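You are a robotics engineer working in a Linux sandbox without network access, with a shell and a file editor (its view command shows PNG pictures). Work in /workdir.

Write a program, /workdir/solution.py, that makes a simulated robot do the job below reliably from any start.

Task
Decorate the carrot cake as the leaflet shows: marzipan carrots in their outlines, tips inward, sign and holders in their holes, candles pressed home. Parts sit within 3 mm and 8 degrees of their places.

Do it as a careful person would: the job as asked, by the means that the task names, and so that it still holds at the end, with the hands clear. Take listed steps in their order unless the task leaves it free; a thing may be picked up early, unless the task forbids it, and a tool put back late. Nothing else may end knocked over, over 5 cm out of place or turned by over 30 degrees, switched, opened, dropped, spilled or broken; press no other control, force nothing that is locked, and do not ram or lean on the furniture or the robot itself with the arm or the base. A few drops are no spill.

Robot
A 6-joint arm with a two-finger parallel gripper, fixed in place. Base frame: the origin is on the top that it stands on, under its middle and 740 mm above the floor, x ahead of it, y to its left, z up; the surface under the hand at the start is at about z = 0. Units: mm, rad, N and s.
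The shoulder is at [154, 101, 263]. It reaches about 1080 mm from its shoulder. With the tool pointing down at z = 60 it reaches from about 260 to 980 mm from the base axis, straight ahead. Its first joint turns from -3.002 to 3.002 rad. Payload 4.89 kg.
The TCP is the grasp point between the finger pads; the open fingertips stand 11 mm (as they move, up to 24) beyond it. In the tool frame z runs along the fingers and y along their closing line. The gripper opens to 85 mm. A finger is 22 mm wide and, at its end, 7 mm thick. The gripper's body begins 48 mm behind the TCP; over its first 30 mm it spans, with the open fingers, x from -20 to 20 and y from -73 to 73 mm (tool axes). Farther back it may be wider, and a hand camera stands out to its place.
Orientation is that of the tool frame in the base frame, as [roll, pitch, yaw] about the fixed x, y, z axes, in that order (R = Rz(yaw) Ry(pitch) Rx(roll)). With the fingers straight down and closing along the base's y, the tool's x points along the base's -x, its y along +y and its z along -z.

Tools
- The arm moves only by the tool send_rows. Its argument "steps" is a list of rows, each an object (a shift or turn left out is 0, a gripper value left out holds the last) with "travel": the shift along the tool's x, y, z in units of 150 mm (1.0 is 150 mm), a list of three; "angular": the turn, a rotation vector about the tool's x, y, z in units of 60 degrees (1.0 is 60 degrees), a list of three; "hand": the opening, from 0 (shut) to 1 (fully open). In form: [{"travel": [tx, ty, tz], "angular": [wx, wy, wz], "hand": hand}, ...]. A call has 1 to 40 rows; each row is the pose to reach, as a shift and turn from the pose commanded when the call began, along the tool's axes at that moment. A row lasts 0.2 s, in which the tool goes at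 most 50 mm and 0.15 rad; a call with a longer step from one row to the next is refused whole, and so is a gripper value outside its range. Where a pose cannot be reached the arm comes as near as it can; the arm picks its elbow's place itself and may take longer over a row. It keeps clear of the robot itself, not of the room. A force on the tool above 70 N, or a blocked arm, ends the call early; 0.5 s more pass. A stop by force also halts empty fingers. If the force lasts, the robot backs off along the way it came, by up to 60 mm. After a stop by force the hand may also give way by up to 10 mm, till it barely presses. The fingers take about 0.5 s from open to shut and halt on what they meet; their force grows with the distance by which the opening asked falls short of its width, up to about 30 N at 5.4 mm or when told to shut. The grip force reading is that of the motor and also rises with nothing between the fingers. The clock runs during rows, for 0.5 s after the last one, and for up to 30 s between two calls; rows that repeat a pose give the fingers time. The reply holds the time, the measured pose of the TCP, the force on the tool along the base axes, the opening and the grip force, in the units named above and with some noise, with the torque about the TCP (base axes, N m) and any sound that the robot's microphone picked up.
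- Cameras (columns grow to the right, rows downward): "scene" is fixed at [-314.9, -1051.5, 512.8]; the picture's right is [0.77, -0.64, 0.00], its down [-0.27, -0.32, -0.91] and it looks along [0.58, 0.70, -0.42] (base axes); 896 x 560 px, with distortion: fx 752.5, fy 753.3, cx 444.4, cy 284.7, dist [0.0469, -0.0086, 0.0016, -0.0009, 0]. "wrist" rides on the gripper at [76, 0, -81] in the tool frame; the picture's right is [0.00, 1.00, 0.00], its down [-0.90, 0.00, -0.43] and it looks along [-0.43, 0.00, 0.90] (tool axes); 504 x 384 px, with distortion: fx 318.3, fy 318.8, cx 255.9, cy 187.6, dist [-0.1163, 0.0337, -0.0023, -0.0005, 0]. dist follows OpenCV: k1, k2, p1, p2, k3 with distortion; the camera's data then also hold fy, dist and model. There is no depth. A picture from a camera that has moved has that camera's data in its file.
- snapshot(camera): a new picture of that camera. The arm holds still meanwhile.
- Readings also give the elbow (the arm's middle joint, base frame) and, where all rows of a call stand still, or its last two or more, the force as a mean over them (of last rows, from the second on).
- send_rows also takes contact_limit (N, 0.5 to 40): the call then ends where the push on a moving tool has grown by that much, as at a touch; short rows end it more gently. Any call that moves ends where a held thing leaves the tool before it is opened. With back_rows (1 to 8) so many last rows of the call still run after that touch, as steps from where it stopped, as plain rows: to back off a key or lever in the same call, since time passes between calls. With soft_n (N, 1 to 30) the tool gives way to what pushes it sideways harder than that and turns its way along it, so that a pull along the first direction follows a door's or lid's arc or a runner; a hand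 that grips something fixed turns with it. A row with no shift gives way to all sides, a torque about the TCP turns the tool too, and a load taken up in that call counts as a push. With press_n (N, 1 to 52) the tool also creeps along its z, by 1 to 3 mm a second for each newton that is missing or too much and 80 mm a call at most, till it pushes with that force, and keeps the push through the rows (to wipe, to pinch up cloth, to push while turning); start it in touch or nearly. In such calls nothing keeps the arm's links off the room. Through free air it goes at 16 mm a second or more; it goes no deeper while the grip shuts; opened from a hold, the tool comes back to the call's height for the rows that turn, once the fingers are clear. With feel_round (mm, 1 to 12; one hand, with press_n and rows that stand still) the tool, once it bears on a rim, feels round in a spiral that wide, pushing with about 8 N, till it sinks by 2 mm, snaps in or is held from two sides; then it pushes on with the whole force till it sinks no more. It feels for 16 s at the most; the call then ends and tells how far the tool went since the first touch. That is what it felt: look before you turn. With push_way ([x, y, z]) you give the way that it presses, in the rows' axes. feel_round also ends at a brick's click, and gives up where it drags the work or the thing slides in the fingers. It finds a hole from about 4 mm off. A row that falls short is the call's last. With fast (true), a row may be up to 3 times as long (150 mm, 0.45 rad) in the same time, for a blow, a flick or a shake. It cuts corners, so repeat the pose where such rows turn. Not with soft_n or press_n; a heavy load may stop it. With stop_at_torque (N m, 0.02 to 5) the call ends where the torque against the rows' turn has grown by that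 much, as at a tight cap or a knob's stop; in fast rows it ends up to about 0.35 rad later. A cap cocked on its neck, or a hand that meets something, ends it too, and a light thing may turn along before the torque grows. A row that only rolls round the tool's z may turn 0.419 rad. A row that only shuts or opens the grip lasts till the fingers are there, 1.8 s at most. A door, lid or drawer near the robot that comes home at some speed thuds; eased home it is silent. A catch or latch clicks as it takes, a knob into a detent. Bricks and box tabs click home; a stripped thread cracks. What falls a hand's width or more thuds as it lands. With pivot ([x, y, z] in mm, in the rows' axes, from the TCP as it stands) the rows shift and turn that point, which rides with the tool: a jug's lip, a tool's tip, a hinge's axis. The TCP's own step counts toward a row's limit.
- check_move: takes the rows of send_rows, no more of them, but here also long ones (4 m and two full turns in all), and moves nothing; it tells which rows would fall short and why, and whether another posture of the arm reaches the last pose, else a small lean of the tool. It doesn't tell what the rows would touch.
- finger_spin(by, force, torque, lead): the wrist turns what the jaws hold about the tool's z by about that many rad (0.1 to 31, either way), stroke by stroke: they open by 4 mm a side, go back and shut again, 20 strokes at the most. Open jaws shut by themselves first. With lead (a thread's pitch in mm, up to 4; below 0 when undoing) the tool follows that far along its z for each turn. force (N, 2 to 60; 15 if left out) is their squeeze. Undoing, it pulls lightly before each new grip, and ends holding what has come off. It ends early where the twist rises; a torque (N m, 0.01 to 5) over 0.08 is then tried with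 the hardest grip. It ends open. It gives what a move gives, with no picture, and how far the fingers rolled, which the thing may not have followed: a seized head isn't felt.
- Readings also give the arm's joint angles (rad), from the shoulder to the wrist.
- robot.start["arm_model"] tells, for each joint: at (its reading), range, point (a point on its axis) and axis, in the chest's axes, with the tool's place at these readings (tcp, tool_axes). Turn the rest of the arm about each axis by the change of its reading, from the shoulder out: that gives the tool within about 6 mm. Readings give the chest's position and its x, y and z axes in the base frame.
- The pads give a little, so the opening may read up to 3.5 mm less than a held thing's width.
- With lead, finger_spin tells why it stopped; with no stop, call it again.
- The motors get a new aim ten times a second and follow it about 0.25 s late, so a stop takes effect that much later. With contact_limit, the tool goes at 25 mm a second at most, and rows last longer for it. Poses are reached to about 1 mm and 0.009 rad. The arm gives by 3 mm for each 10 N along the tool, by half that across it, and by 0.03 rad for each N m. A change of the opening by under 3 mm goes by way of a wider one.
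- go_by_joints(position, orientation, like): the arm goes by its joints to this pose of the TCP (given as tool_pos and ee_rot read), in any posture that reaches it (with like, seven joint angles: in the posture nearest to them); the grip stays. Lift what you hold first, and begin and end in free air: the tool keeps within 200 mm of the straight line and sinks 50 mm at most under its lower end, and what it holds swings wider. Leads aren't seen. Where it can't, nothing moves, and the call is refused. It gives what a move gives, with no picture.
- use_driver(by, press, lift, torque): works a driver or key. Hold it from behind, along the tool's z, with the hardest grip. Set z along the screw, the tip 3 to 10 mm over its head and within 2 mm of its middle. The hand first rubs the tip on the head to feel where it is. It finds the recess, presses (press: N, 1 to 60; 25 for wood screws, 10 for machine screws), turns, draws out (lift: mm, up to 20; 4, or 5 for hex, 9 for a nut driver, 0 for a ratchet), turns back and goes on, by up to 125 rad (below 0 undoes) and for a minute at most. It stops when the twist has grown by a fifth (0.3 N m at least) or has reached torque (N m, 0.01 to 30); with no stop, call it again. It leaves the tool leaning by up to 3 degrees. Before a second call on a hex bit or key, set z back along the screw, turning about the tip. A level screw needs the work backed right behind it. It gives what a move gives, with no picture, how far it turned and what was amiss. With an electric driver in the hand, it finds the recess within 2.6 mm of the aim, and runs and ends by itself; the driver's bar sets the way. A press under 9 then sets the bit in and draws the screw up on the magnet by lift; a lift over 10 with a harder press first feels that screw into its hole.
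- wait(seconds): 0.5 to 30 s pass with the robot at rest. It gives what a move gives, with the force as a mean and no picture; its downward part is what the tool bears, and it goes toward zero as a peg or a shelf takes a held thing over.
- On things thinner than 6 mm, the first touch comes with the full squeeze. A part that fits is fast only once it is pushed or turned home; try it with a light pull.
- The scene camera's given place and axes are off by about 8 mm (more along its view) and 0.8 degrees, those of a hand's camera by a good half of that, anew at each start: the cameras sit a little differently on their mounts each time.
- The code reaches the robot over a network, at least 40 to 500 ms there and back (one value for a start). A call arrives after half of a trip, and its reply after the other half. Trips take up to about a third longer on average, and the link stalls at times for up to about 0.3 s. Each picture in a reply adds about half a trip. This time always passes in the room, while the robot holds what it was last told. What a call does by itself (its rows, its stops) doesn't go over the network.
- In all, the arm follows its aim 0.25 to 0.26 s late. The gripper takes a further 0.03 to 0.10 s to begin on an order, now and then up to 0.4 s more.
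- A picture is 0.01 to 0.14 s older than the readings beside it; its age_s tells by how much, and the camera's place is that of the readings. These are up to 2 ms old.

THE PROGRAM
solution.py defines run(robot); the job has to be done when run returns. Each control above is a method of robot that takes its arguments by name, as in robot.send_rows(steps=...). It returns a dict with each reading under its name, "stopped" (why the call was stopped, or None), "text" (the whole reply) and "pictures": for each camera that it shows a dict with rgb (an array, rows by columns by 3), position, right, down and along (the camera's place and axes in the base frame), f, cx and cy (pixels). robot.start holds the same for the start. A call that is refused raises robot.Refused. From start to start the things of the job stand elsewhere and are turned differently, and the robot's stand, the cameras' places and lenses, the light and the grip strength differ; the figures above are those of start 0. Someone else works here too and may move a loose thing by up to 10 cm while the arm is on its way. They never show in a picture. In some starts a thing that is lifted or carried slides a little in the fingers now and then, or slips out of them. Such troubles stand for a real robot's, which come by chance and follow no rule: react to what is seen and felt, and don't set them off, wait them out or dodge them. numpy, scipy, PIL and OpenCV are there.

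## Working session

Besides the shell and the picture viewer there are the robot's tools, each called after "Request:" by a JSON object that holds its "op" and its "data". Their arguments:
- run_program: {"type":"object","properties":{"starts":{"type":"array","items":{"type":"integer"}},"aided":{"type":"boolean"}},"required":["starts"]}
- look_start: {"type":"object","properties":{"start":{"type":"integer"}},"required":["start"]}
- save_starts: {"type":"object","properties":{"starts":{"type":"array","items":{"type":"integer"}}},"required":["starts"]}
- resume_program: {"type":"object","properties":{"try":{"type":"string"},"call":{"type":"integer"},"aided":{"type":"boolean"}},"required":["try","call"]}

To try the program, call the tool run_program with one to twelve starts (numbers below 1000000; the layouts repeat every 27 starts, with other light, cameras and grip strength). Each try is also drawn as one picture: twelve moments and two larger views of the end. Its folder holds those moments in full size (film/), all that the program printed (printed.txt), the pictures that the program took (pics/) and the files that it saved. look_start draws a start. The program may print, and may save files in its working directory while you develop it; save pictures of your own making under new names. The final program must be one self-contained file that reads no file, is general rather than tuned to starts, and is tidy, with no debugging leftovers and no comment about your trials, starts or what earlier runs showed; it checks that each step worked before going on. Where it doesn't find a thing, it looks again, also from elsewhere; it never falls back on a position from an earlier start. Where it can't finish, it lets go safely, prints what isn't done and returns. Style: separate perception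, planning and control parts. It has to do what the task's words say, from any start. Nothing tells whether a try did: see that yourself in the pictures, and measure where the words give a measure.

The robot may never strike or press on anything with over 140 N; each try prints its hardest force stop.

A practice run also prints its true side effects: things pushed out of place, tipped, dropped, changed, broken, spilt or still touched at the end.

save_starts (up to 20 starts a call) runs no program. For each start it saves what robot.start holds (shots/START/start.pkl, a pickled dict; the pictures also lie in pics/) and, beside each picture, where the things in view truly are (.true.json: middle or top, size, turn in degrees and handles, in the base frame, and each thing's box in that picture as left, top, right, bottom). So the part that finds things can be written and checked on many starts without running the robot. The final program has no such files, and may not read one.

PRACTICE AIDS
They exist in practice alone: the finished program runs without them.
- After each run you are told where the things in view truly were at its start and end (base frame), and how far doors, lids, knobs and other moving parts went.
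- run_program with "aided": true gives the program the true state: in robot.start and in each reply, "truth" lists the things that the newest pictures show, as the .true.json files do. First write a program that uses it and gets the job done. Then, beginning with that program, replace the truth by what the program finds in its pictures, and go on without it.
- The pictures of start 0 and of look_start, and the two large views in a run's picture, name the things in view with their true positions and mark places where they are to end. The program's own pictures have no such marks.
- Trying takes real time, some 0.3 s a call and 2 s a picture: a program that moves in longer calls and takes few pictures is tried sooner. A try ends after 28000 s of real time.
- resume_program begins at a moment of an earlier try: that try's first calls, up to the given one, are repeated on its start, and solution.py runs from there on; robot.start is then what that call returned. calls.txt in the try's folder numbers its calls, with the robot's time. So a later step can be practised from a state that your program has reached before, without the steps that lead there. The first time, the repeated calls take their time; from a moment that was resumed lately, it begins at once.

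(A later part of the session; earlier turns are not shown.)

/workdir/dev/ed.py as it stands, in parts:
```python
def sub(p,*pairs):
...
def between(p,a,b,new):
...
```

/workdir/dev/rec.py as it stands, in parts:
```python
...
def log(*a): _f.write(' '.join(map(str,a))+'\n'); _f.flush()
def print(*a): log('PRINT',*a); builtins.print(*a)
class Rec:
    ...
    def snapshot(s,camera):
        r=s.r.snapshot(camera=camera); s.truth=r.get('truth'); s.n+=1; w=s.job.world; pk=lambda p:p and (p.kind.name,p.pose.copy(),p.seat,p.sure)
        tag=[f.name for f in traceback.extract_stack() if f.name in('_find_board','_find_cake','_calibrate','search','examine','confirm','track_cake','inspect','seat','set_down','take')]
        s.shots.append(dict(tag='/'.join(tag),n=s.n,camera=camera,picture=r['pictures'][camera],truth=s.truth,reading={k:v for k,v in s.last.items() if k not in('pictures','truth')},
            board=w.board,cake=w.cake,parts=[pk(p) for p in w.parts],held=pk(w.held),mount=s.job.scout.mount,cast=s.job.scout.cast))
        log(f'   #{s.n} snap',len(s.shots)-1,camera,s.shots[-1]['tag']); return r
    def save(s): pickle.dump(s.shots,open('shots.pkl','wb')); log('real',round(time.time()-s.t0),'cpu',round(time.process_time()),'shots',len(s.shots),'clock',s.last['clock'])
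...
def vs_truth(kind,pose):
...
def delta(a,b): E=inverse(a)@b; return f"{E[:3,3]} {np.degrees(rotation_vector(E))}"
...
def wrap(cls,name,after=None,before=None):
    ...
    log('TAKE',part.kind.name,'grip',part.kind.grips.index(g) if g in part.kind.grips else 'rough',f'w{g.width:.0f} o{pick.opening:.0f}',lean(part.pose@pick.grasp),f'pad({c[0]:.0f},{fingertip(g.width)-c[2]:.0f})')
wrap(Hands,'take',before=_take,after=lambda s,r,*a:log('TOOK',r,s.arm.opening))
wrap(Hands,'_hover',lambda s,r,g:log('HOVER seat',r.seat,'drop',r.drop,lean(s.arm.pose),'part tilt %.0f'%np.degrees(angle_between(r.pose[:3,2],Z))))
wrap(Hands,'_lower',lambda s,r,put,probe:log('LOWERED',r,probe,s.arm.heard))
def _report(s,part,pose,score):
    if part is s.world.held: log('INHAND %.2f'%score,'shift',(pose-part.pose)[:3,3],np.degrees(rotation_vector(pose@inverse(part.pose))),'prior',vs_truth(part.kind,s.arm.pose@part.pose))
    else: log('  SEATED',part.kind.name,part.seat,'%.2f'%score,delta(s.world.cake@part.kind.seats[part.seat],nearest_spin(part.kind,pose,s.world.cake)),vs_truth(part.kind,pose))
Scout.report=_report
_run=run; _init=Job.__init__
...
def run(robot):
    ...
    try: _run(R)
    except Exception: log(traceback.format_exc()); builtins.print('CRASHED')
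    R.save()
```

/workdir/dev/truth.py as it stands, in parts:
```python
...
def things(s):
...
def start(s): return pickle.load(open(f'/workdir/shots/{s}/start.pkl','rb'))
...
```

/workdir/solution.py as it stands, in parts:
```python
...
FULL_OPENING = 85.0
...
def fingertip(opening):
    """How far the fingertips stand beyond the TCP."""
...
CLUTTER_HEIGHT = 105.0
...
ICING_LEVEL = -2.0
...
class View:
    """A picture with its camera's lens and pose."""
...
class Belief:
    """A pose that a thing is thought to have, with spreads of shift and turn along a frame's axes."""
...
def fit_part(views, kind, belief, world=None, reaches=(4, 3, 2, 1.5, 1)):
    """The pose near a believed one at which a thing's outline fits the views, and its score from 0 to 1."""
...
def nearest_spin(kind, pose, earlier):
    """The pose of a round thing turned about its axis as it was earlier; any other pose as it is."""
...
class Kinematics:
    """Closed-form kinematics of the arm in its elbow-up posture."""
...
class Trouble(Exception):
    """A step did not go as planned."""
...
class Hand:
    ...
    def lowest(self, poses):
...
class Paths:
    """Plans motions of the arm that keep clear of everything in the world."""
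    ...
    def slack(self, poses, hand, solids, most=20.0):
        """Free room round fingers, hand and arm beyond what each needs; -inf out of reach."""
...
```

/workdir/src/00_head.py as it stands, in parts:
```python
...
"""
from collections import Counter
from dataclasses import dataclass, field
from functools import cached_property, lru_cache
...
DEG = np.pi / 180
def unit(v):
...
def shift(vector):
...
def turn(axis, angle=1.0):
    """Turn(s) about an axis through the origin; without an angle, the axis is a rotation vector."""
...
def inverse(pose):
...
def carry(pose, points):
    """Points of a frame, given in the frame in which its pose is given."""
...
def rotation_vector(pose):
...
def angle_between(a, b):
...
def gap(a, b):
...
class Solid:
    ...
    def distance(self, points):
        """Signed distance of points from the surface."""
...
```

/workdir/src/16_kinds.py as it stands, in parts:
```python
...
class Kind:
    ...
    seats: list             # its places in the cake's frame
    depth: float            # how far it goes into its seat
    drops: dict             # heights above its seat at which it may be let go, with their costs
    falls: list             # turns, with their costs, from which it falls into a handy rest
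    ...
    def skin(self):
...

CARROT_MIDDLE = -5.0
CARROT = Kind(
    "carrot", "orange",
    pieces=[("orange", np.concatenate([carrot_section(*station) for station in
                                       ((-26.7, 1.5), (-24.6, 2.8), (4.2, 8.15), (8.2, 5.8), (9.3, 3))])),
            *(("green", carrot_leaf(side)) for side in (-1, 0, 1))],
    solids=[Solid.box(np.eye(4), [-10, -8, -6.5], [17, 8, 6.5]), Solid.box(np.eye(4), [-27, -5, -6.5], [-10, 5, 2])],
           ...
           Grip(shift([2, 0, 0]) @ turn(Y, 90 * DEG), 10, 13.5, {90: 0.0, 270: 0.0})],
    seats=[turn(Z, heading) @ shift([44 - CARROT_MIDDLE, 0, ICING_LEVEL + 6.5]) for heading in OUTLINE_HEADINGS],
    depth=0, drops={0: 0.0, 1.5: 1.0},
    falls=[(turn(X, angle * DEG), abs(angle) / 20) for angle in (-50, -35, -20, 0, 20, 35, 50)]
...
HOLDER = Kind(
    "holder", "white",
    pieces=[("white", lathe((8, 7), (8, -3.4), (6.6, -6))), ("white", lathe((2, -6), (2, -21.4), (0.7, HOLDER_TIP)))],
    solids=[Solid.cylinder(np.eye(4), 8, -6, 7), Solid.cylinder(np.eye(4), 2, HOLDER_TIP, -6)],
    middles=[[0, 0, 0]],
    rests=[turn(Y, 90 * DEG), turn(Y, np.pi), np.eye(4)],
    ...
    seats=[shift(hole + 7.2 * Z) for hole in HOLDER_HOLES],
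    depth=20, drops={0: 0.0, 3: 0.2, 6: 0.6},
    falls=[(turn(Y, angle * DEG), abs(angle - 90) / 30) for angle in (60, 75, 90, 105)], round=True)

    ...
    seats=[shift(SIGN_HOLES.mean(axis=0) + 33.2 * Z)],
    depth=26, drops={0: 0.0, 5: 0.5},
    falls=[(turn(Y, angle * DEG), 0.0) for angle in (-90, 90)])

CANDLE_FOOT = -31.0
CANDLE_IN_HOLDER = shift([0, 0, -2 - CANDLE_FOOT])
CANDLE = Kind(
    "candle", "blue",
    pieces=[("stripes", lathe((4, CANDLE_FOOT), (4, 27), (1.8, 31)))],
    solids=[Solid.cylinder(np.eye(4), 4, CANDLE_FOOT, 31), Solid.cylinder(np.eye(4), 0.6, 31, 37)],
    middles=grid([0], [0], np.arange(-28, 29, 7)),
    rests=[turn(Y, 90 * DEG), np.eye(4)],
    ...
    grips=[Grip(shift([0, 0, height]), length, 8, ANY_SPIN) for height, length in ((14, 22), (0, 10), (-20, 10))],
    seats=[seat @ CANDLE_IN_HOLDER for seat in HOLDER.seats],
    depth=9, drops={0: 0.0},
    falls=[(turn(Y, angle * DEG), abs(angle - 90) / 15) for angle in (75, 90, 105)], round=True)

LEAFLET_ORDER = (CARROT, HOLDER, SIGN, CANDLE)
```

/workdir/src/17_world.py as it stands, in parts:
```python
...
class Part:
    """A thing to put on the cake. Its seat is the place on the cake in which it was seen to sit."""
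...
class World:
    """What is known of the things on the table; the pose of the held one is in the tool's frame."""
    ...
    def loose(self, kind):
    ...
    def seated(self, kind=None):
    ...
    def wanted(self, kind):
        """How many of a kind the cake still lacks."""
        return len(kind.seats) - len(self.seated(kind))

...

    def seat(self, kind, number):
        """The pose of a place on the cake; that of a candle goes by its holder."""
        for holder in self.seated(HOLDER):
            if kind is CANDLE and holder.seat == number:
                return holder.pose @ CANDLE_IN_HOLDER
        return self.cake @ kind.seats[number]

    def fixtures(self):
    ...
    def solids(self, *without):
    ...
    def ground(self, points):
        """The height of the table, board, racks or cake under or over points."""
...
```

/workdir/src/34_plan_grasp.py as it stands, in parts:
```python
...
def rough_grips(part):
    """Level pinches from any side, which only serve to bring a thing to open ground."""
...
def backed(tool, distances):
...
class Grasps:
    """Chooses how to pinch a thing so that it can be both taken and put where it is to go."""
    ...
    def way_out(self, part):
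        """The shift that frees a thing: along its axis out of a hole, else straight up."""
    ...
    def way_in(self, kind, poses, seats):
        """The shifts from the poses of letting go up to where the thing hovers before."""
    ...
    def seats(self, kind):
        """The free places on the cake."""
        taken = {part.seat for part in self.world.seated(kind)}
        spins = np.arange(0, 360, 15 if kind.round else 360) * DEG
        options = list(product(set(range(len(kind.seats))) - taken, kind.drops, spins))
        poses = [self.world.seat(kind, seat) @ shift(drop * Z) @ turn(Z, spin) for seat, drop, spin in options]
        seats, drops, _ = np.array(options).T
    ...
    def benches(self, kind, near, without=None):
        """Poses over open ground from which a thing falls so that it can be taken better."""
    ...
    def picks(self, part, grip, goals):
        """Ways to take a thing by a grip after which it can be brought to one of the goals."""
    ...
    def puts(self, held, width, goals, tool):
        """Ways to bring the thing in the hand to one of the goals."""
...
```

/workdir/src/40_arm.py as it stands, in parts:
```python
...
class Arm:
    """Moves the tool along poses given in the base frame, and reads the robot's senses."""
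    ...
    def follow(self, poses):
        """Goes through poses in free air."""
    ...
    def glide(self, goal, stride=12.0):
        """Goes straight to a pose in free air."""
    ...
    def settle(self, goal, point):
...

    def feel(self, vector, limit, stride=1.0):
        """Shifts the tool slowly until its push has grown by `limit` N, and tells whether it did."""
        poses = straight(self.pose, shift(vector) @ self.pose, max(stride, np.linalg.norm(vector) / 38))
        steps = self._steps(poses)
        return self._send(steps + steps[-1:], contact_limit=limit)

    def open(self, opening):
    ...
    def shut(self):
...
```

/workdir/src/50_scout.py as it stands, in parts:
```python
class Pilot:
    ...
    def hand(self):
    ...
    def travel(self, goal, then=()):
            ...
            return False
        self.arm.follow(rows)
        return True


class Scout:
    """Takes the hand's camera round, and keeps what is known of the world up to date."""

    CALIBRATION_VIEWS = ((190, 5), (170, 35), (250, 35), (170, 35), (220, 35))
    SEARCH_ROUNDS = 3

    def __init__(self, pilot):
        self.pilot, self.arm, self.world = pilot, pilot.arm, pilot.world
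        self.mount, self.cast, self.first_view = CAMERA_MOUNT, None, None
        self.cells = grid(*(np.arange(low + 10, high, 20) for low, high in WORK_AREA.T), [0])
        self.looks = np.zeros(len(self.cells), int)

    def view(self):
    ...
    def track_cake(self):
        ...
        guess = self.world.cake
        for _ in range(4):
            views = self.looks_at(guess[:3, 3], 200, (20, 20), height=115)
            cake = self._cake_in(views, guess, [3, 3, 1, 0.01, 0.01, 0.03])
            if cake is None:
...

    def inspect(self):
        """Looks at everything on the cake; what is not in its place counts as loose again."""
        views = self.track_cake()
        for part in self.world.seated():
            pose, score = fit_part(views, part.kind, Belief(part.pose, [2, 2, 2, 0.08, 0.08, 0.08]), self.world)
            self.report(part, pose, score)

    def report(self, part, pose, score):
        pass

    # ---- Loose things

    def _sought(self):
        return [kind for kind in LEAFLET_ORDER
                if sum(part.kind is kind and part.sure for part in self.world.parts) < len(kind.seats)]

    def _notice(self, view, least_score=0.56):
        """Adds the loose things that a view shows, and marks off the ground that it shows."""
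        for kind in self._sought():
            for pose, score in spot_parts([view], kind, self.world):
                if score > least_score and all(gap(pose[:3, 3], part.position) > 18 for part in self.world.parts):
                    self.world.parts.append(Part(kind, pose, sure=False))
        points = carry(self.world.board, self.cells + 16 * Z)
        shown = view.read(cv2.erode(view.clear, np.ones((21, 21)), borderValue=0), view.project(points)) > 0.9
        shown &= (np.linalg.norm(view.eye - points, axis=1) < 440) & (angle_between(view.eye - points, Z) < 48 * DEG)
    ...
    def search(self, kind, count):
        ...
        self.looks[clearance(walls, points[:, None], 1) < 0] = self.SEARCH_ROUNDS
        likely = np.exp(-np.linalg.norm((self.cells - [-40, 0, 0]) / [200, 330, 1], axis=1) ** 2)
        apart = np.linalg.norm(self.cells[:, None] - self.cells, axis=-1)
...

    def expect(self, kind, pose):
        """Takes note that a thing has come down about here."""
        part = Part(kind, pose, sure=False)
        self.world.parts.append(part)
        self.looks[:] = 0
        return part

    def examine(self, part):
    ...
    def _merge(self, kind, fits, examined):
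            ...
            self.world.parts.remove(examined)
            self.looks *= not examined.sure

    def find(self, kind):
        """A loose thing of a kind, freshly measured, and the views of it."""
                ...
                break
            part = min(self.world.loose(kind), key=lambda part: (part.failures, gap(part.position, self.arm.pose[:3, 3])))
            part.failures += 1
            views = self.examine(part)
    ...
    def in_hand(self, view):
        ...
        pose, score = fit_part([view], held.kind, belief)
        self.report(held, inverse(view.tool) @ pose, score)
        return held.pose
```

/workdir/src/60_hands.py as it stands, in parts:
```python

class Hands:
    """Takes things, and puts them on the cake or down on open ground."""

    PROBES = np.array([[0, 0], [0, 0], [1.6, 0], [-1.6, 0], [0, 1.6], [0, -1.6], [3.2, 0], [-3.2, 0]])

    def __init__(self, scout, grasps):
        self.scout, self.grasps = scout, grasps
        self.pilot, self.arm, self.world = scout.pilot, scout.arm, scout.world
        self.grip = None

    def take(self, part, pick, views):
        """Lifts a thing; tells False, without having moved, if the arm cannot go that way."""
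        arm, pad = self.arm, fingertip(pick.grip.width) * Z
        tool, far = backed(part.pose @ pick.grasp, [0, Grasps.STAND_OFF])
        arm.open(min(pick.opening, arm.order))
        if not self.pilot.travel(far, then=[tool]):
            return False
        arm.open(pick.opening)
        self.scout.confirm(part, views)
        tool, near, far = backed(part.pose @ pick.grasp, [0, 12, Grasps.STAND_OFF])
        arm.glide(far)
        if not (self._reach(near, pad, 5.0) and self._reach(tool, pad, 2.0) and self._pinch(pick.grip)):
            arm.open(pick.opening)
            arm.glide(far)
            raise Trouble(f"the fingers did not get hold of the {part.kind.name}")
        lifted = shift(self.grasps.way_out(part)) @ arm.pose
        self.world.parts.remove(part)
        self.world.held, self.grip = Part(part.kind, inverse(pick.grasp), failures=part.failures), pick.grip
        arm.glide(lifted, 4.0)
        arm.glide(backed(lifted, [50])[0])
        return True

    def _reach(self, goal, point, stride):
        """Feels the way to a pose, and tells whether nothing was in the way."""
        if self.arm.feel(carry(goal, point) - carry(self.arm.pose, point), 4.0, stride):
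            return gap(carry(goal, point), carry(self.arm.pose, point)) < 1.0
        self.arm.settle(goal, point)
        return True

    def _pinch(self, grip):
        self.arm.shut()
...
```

```bash
cd /workdir; cat dev/ed.py
./py - <<'EOF'
from ed import *
sub('src/40_arm.py',
('''        for _ in range(4):
            miss = carry(goal, point) - carry(self.pose, point)
            if np.linalg.norm(miss) < 0.25:''','''        for _ in range(4):
            miss = carry(goal, point) - carry(self.pose, point)
            if np.linalg.norm(miss) < 0.45:'''),
('''    def feel(self, vector, limit, stride=1.0):
        """Shifts the tool slowly until its push has grown by `limit` N, and tells whether it did."""''',
'''    def feel(self, vector, limit, stride=1.0, **options):
        """Shifts the tool slowly until its push has grown by `limit` N, and tells whether it did."""'''),
('contact_limit=limit)','contact_limit=limit, **options)'))

sub('src/17_world.py',
('''    def seat(self, kind, number):
        """The pose of a place on the cake; that of a candle goes by its holder."""
        for holder in self.seated(HOLDER):
            if kind is CANDLE and holder.seat == number:
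                return holder.pose @ CANDLE_IN_HOLDER
        return self.cake @ kind.seats[number]
''','''    def free_seats(self, kind):
        return sorted(set(range(len(kind.seats))) - {part.seat for part in self.seated(kind)})

    def put_in(self, part, seat):
        part.pose, part.seat, part.sure = self.cake @ part.kind.seats[seat], seat, True

    def fits_seat(self, kind, pose, seat, proud=2.5):
        """Whether a thing in a pose is in a place on the cake, standing out by `proud` mm at most."""
        off = inverse(self.cake @ kind.seats[seat]) @ pose
        turned = angle_between(off[:3, 2], Z) if kind.round else np.linalg.norm(rotation_vector(off))
        return np.hypot(*off[:2, 3]) < kind.leeway[0] and -4 < off[2, 3] < proud and turned < kind.leeway[1] * DEG

    def seat_under(self, part):
        """The free hole in which a loose thing stands, if it does."""
        return next((seat for seat in self.free_seats(part.kind)
                     if part.kind.depth and self.fits_seat(part.kind, part.pose, seat, part.kind.depth - 3)), None)
'''),
('''        return len(kind.seats) - len(self.seated(kind))''','''        return len(self.free_seats(kind))'''))

sub('src/16_kinds.py',
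('''    depth: float            # how far it goes into its seat
''','''    leeway: tuple           # how far (mm, degrees) it may seem to be off its seat
    depth: float            # how far it goes into its seat
'''),
('    depth=0, drops','    leeway=(2.0, 6), depth=0, drops'),
('    depth=20, drops','    leeway=(2.5, 12), depth=20, drops'),
('    depth=26, drops','    leeway=(3.5, 8), depth=26, drops'),
('    depth=9, drops','    leeway=(4.5, 9), depth=9, drops'),
('for angle in (60, 75, 90, 105)], round=True)','for angle in (0, 30, 60, 75, 90, 105)], round=True)'),
('''falls=[(turn(Y, angle * DEG), 0.0) for angle in (-90, 90)])''','''falls=[(turn(Y, angle * DEG), 3 - abs(angle) / 30) for angle in (-90, -45, -15, 15, 45, 90)])'''),
('for angle in (75, 90, 105)], round=True)','for angle in (15, 45, 75, 90, 105)], round=True)'),
('''CANDLE_IN_HOLDER = shift([0, 0, -2 - CANDLE_FOOT])
''',''),
('seats=[seat @ CANDLE_IN_HOLDER for','seats=[seat @ shift([0, 0, -2 - CANDLE_FOOT]) for'),
('44 - CARROT_MIDDLE, 0, ICING_LEVEL + 6.5]','44 - CARROT_MIDDLE, 0, CARROT_LEVEL + 6.5]'),
('CARROT_MIDDLE = -5.0\n','CARROT_MIDDLE = -5.0\nCARROT_LEVEL = -0.5\n'))

sub('src/34_plan_grasp.py',
('''        taken = {part.seat for part in self.world.seated(kind)}
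''',''),
('product(set(range(len(kind.seats))) - taken, kind.drops, spins)','product(self.world.free_seats(kind), kind.drops, spins)'),
('self.world.seat(kind, seat) @ shift','self.world.cake @ kind.seats[seat] @ shift'))

between('src/50_scout.py','    def inspect(self):','    # ---- Loose things','''    def inspect(self):
        """Looks at everything on the cake; what is not in its place counts as loose again."""
        views, doubtful = self.track_cake(), self.world.seated()
        for more in (True, True, False):
            fits = {part: fit_part(views, part.kind, Belief(part.pose, [2, 2, 2, 0.06, 0.06, 0.08]), self.world)
                    for part in doubtful}
            doubtful = [part for part, (pose, score) in fits.items()
                        if score < 0.42 or not self.world.fits_seat(part.kind, pose, part.seat)]
            self.report(fits, doubtful)
            if not doubtful:
                return
            if more:
                views = views[-2:] + self.looks_at(doubtful[0].position, 190, (28, 28), views, height=115)
        candles = {part.seat for part in self.world.seated(CANDLE) if part not in doubtful}
        for part in doubtful:
            if part.kind is not HOLDER or part.seat not in candles:
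                print(f"A {part.kind.name} is not in its place.")
                self.world.parts.remove(part)
                self.expect(part.kind, fits[part][0], part.failures)

    def report(self, *a):
        pass

''')
sub('src/50_scout.py',
('''    def expect(self, kind, pose):
        """Takes note that a thing has come down about here."""
        part = Part(kind, pose, sure=False)
        self.world.parts.append(part)
        self.looks[:] = 0
        return part
''','''    def expect(self, kind, pose, failures):
        """Takes note that a thing has come down about here."""
        self.world.parts.append(Part(kind, pose, sure=False, failures=failures))
        self.looks[:], self.likeliest = 0, carry(inverse(self.world.board), pose[:3, 3])
'''),
('''        self.looks = np.zeros(len(self.cells), int)
''','''        self.looks, self.likeliest = np.zeros(len(self.cells), int), np.array([-40.0, 0, 0])
'''),
('(self.cells - [-40, 0, 0]) / [200, 330, 1], axis=1) ** 2)','(self.cells - self.likeliest)[:, :2] / [200, 300], axis=1) ** 2)'),
('''            self.looks *= not examined.sure
''','''            if examined.sure:
                self.looks[:], self.likeliest = 0, carry(inverse(self.world.board), examined.position)
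'''),
('''            part = min(self.world.loose(kind), key=lambda part: (part.failures, gap(part.position, self.arm.pose[:3, 3])))
''','''            part = min(self.world.loose(kind), key=self._turn_of)
'''),
('''    def find(self, kind):''','''    def _turn_of(self, part):
        """Sorts loose things: those on the cake first, those that gave trouble last, else by distance."""
        on_cake = gap(part.position, self.world.cake[:3, 3]) < 85
        return part.failures - 2 * on_cake, gap(part.position, self.arm.pose[:3, 3])

    def find(self, kind):'''),
('self.report(held, inverse(view.tool) @ pose, score)','self.report_hand(held, inverse(view.tool) @ pose, score)'))
open('src/60_hands.py','w').write('''

class Hands:
    """Takes things, and puts them on the cake or down on open ground."""

    PROBES = np.array([[0, 0], [0, 0], [1.6, 0], [-1.6, 0], [0, 1.6], [0, -1.6], [3.2, 0], [-3.2, 0]])

    def __init__(self, scout, grasps):
        self.scout, self.grasps = scout, grasps
        self.pilot, self.arm, self.world = scout.pilot, scout.arm, scout.world

    def pinch(self, part, pick, views):
        """Takes hold of a thing; tells False, without having moved, if the arm cannot go that way."""
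        arm, pad = self.arm, fingertip(pick.grip.width) * Z
        tool, far = backed(part.pose @ pick.grasp, [0, Grasps.STAND_OFF])
        arm.open(min(pick.opening, arm.order))
        if not self.pilot.travel(far, then=[tool]):
            return False
        arm.open(pick.opening)
        self.scout.confirm(part, views)
        tool, near, far = backed(part.pose @ pick.grasp, [0, 12, Grasps.STAND_OFF])
        arm.glide(far)
        if not (self._reach(near, pad, 5.0) and self._reach(tool, pad, 2.0) and self._shut_on(pick.grip)):
            arm.open(pick.opening)
            arm.glide(far)
            raise Trouble(f"the fingers did not get hold of the {part.kind.name}")
        miss = carry(inverse(arm.pose) @ tool, pad) - pad
        self.world.parts.remove(part)
        self.world.held = Part(part.kind, shift(miss * [1, 0, 1]) @ inverse(pick.grasp), failures=part.failures)
        return True

    def _reach(self, goal, point, stride):
        """Feels the way to a pose, and tells whether nothing was in the way."""
        if self.arm.feel(carry(goal, point) - carry(self.arm.pose, point), 4.0, stride):
            return gap(carry(goal, point), carry(self.arm.pose, point)) < 1.5
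        self.arm.settle(goal, point)
        return True

    def _shut_on(self, grip):
        self.arm.shut()
        return self.arm.holding and (grip.rough or -4 < self.arm.opening - grip.width < 2)

    def lift(self, part):
        lifted = shift(self.grasps.way_out(part)) @ self.arm.pose
        self.arm.glide(lifted, 4.0)
        self.arm.glide(backed(lifted, [50])[0])

    def _hover(self, goals):
        """Brings the held thing over one of the goals, and gives that."""
        held = self.world.held
        for put in islice(self.grasps.puts(held, self.arm.opening, goals, self.arm.pose), 12):
            tool = put.pose @ inverse(held.pose)
            over = shift(self.grasps.way_in(held.kind, put.pose, put.seat)) @ tool
            if self.pilot.travel(over, then=backed(tool, [0, Grasps.STAND_OFF])):
                self.arm.glide(over)
                return put
        raise Trouble(f"the hand cannot bring the {held.kind.name} there")

    def _let_go(self):
        """Opens the fingers, and gives the thing that they held."""
        self.arm.open(min(self.arm.opening + 1 + Grasps.LET_GO, FULL_OPENING))
        part, self.world.held = self.world.held, None
        return part

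    def _back_off(self):
        self.arm.glide(backed(self.arm.pose, [25])[0], 5.0)
        self.arm.glide(backed(self.arm.pose, [Grasps.STAND_OFF - 25])[0])

    def _push_in(self, way):
        """Pushes the held thing along a way into its hole, giving way to the hole's sides."""
        self.arm.heard = ""
        self.arm.feel(way, 8.0, soft_n=1.5)
        if self.world.held.kind is CANDLE and self.arm.holding and "snap" not in self.arm.heard:
            self.arm.feel(4 * unit(way), 14.0, soft_n=1.5)

    def _lower(self, put, probe):
        """Lowers the held thing into its seat, and tells whether it got there; if not, it lifts it again."""
        arm, held, up = self.arm, self.world.held, put.pose[:3, 2]
        foot = carry(held.pose, held.kind.skin[:, 2].min() * Z)
        beside = unit(np.cross(up, arm.pose[:3, 1]))
        tool = shift(probe[0] * beside + probe[1] * np.cross(up, beside)) @ put.pose @ inverse(held.pose)
        rise, over = max(held.kind.depth - put.drop, 0) + 6, arm.pose
        arm.feel(carry(shift(rise * up) @ tool, foot) - carry(arm.pose, foot), 4.0, 4.0)
        arm.settle(shift(rise * up) @ tool, foot)
        way = -(rise + (0.3 if put.drop else 2.5)) * up
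        if held.kind.depth:
            self._push_in(way)
        else:
            arm.feel(way, 3.0)
        if not arm.holding:
            raise Trouble(f"the {held.kind.name} has left the fingers")
        short = (carry(arm.pose, foot) - carry(tool, foot)) @ up
        if short < 3 or (held.kind is CANDLE and "snap" in arm.heard):
            return True
        arm.glide(shift((rise - short) * up) @ arm.pose, 4.0)
        arm.glide(over)
        return False

    def _leave_in(self, seat):
        part = self._let_go()
        self.world.put_in(part, seat)
        self.world.parts.append(part)
        self._back_off()

    def seat(self):
        """Puts the held thing into a free place on the cake."""
        held, tracked = self.world.held, False
        for probe in self.PROBES:
            put = self._hover(self.grasps.seats(held.kind))
            view = self.scout.view()
            held.pose = self.scout.in_hand(view)
            if not tracked and not self.scout.cake_stayed(view):
                self.scout.track_cake()
                tracked = True
            elif self._lower(put, probe):
                return self._leave_in(put.seat)
        raise Trouble(f"the {held.kind.name} does not go into its place")

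    def press(self, seat):
        """Pushes the held thing, which stands in its hole already, home."""
        held, up = self.world.held, self.world.cake[:3, 2]
        proud = (carry(self.arm.pose, held.position) - carry(self.world.cake, held.kind.seats[seat][:3, 3])) @ up
        self._push_in(-(proud + 2.5) * up)
        self._leave_in(seat)

    def set_down(self):
        """Puts the held thing down on open ground."""
        held = self.world.held
        put = self._hover(self.grasps.benches(held.kind, self.arm.pose[:3, 3] * [1, 1, 0]))
        self.arm.feel((put.pose @ inverse(held.pose) - self.arm.pose)[:3, 3], 2.5, 1.5)
        self._release()

    def _release(self):
        part = self._let_go()
        self.scout.expect(part.kind, self.arm.pose @ part.pose, part.failures)
        self._back_off()

    def recover(self):
        """Leaves the hand empty and clear of things after a mishap."""
        for step in (self.set_down, self.set_down, self._drop_gently):
            with suppress(Trouble):
                if self.world.held and self.arm.holding:
                    step()
        if self.world.held:
            lost, self.world.held = self.world.held, None
            pose = self.arm.pose @ lost.pose
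            pose[2, 3] = self.world.ground(pose[:3, 3]) + 8
            self.scout.expect(lost.kind, pose, lost.failures)
        with suppress(Trouble):
            self.pilot.rise()

    def _drop_gently(self):
        self.arm.feel(-self.pilot.hand.lowest(self.arm.pose) * Z, 3.0, 3.0)
        self._release()


# ======================================================================================
# The job
# ======================================================================================


class Job:
    """Fills the places on the cake, sort by sort."""

    MOST_STEPS = 80

    def __init__(self, robot):
        self.world = World()
        paths = Paths(Kinematics(robot.start), self.world)
        self.grasps = Grasps(paths)
        self.scout = Scout(Pilot(Arm(robot), paths))
        self.hands = Hands(self.scout, self.grasps)
        self.overview = View(robot.start["pictures"]["scene"])

    def _pinch(self, part, views, grips, goals):
        return any(self.hands.pinch(part, pick, views)
                   for grip in grips for pick in islice(self.grasps.picks(part, grip, goals), 8))

    def _advance(self, kind):
        """Seats one thing of a kind, or lays one so that it can be seated next; tells whether it seated one."""
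        part, views = self.scout.find(kind)
        part.failures += 1
        seat = self.world.seat_under(part)
        if self._pinch(part, views, kind.grips, self.grasps.seats(kind)):
            if seat is None:
                self.hands.lift(part)
                self.hands.seat()
            else:
                self.hands.press(seat)
            return True
        if self._pinch(part, views, [*kind.grips, *rough_grips(part)], self.grasps.benches(kind, part.position, part)):
            self.world.held.failures -= 1
            self.hands.lift(part)
            self.hands.set_down()
        return False

    def work(self):
        self.scout.get_bearings(self.overview)
        for kind in (CARROT, HOLDER):
            self.scout.search(kind, len(kind.seats))
        checked = True
        for _ in range(self.MOST_STEPS):
            kind = next((kind for kind in LEAFLET_ORDER if self.world.wanted(kind)), None)
            try:
                if not checked:
                    self.scout.inspect()
                    checked = True
                elif kind is None:
                    return
                else:
                    checked = False
                    checked = not self._advance(kind)
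            except Trouble as trouble:
                print(f"Trying again: {trouble}.")
                self.hands.recover()
        raise Trouble("it has taken too many tries")


def run(robot):
    job = Job(robot)
    try:
        job.work()
        print("The cake is decorated.")
    except (Trouble, Missing) as trouble:
        job.hands.recover()
        left = ", ".join(f"{job.world.wanted(kind)} {kind.name}(s)" for kind in LEAFLET_ORDER if job.world.wanted(kind))
        print(f"Stopped: {trouble}. Not on the cake: {left or 'nothing, but the last check is missing'}.")
''')
sub('src/00_head.py',('from collections import Counter\n','from contextlib import suppress\n'))
sub('src/50_scout.py',('''        self.arm.follow(rows)
        return True
''','''        self.arm.follow(rows)
        return True

    def rise(self):
        """Feels the way up, if the hand is down among the things."""
        height = CLUTTER_HEIGHT + 15 - self.hand.lowest(self.arm.pose)
        poses = shift(np.linspace(0, height, 12)[:, None] * Z) @ self.arm.pose
        room = self.paths.slack(poses, self.hand, self.world.solids())
        free = np.cumprod(room > min(room[0], 5) - 1).sum()
        if height > 0 and free > 1:
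            self.arm.feel((poses[free - 1] - self.arm.pose)[:3, 3], 5.0, 5.0)
'''))
sub('dev/rec.py',
("'seat','set_down','take')","'seat','set_down','pinch')"),
("wrap(Hands,'take',","wrap(Hands,'pinch',"),
("""def _report(s,part,pose,score):
    if part is s.world.held: log(""","""def _hand(s,part,pose,score):
    log("""),
("""    else: log('  SEATED',part.kind.name,part.seat,'%.2f'%score,delta(s.world.cake@part.kind.seats[part.seat],nearest_spin(part.kind,pose,s.world.cake)),vs_truth(part.kind,pose))
Scout.report=_report""","""def _report(s,fits,doubtful):
    for part,(pose,score) in fits.items(): log('DOUBT' if part in doubtful else '  SEATED',part.kind.name,part.seat,'%.2f'%score,delta(s.world.cake@part.kind.seats[part.seat],nearest_spin(part.kind,pose,s.world.cake)),vs_truth(part.kind,pose))
Scout.report=_report; Scout.report_hand=_hand
wrap(Hands,'press',before=lambda s,seat:log('PRESS',seat))
_picks=Grasps.picks
def _tp(s,part,grip,goals):
    t=time.process_time(); n=0
    for p in _picks(s,part,grip,goals):
        if time.process_time()-t>5: log('SLOW picks %.0f'%(time.process_time()-t))
        yield p; n+=1; t=time.process_time()
    if time.process_time()-t>5 or n: log('picks exhausted',n,'%.0f s'%(time.process_time()-t))
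Grasps.picks=_tp"""),
("""        log(f'   #{s.n} snap',len(s.shots)-1,camera,s.shots[-1]['tag']); return r""",
"""        log(f'   #{s.n} snap',len(s.shots)-1,camera,s.shots[-1]['tag']); return r"""),
("""    except Exception: log(traceback.format_exc()); builtins.print('CRASHED')
""","""    except Exception: log(traceback.format_exc()); builtins.print('CRASHED')
    if R.job.world.cake is not None: log('FINALCAKE',R.job.world.cake.round(4).tolist())
"""),
("def print(*a): log('PRINT',*a); builtins.print(*a)","def print(*a): log('PRINT',*a); (str(a[0]).startswith(('Stopped','The cake')) and builtins.print(*a))"))
EOF
./py dev/build.py dev/rec.py; python3 -m pyflakes solution.py 2>/dev/null | head; grep -h SEATED runs/012_start*/log.txt | grep carrot | awk '{print $5,$6,$7,$8}' | tr -d '[]' | awk '{s+=$3;n++}END{print s/n}'
```

```text
def sub(p,*pairs):
    s=open(p).read()
    for a,b in pairs:
        assert s.count(a)>=1,(p,a); s=s.replace(a,b)
    open(p,'w').write(s)
def between(p,a,b,new):
    s=open(p).read(); i=s.index(a); j=s.index(b,i) if b else len(s); open(p,'w').write(s[:i]+new+s[j:])
2147 lines
1.56667
```

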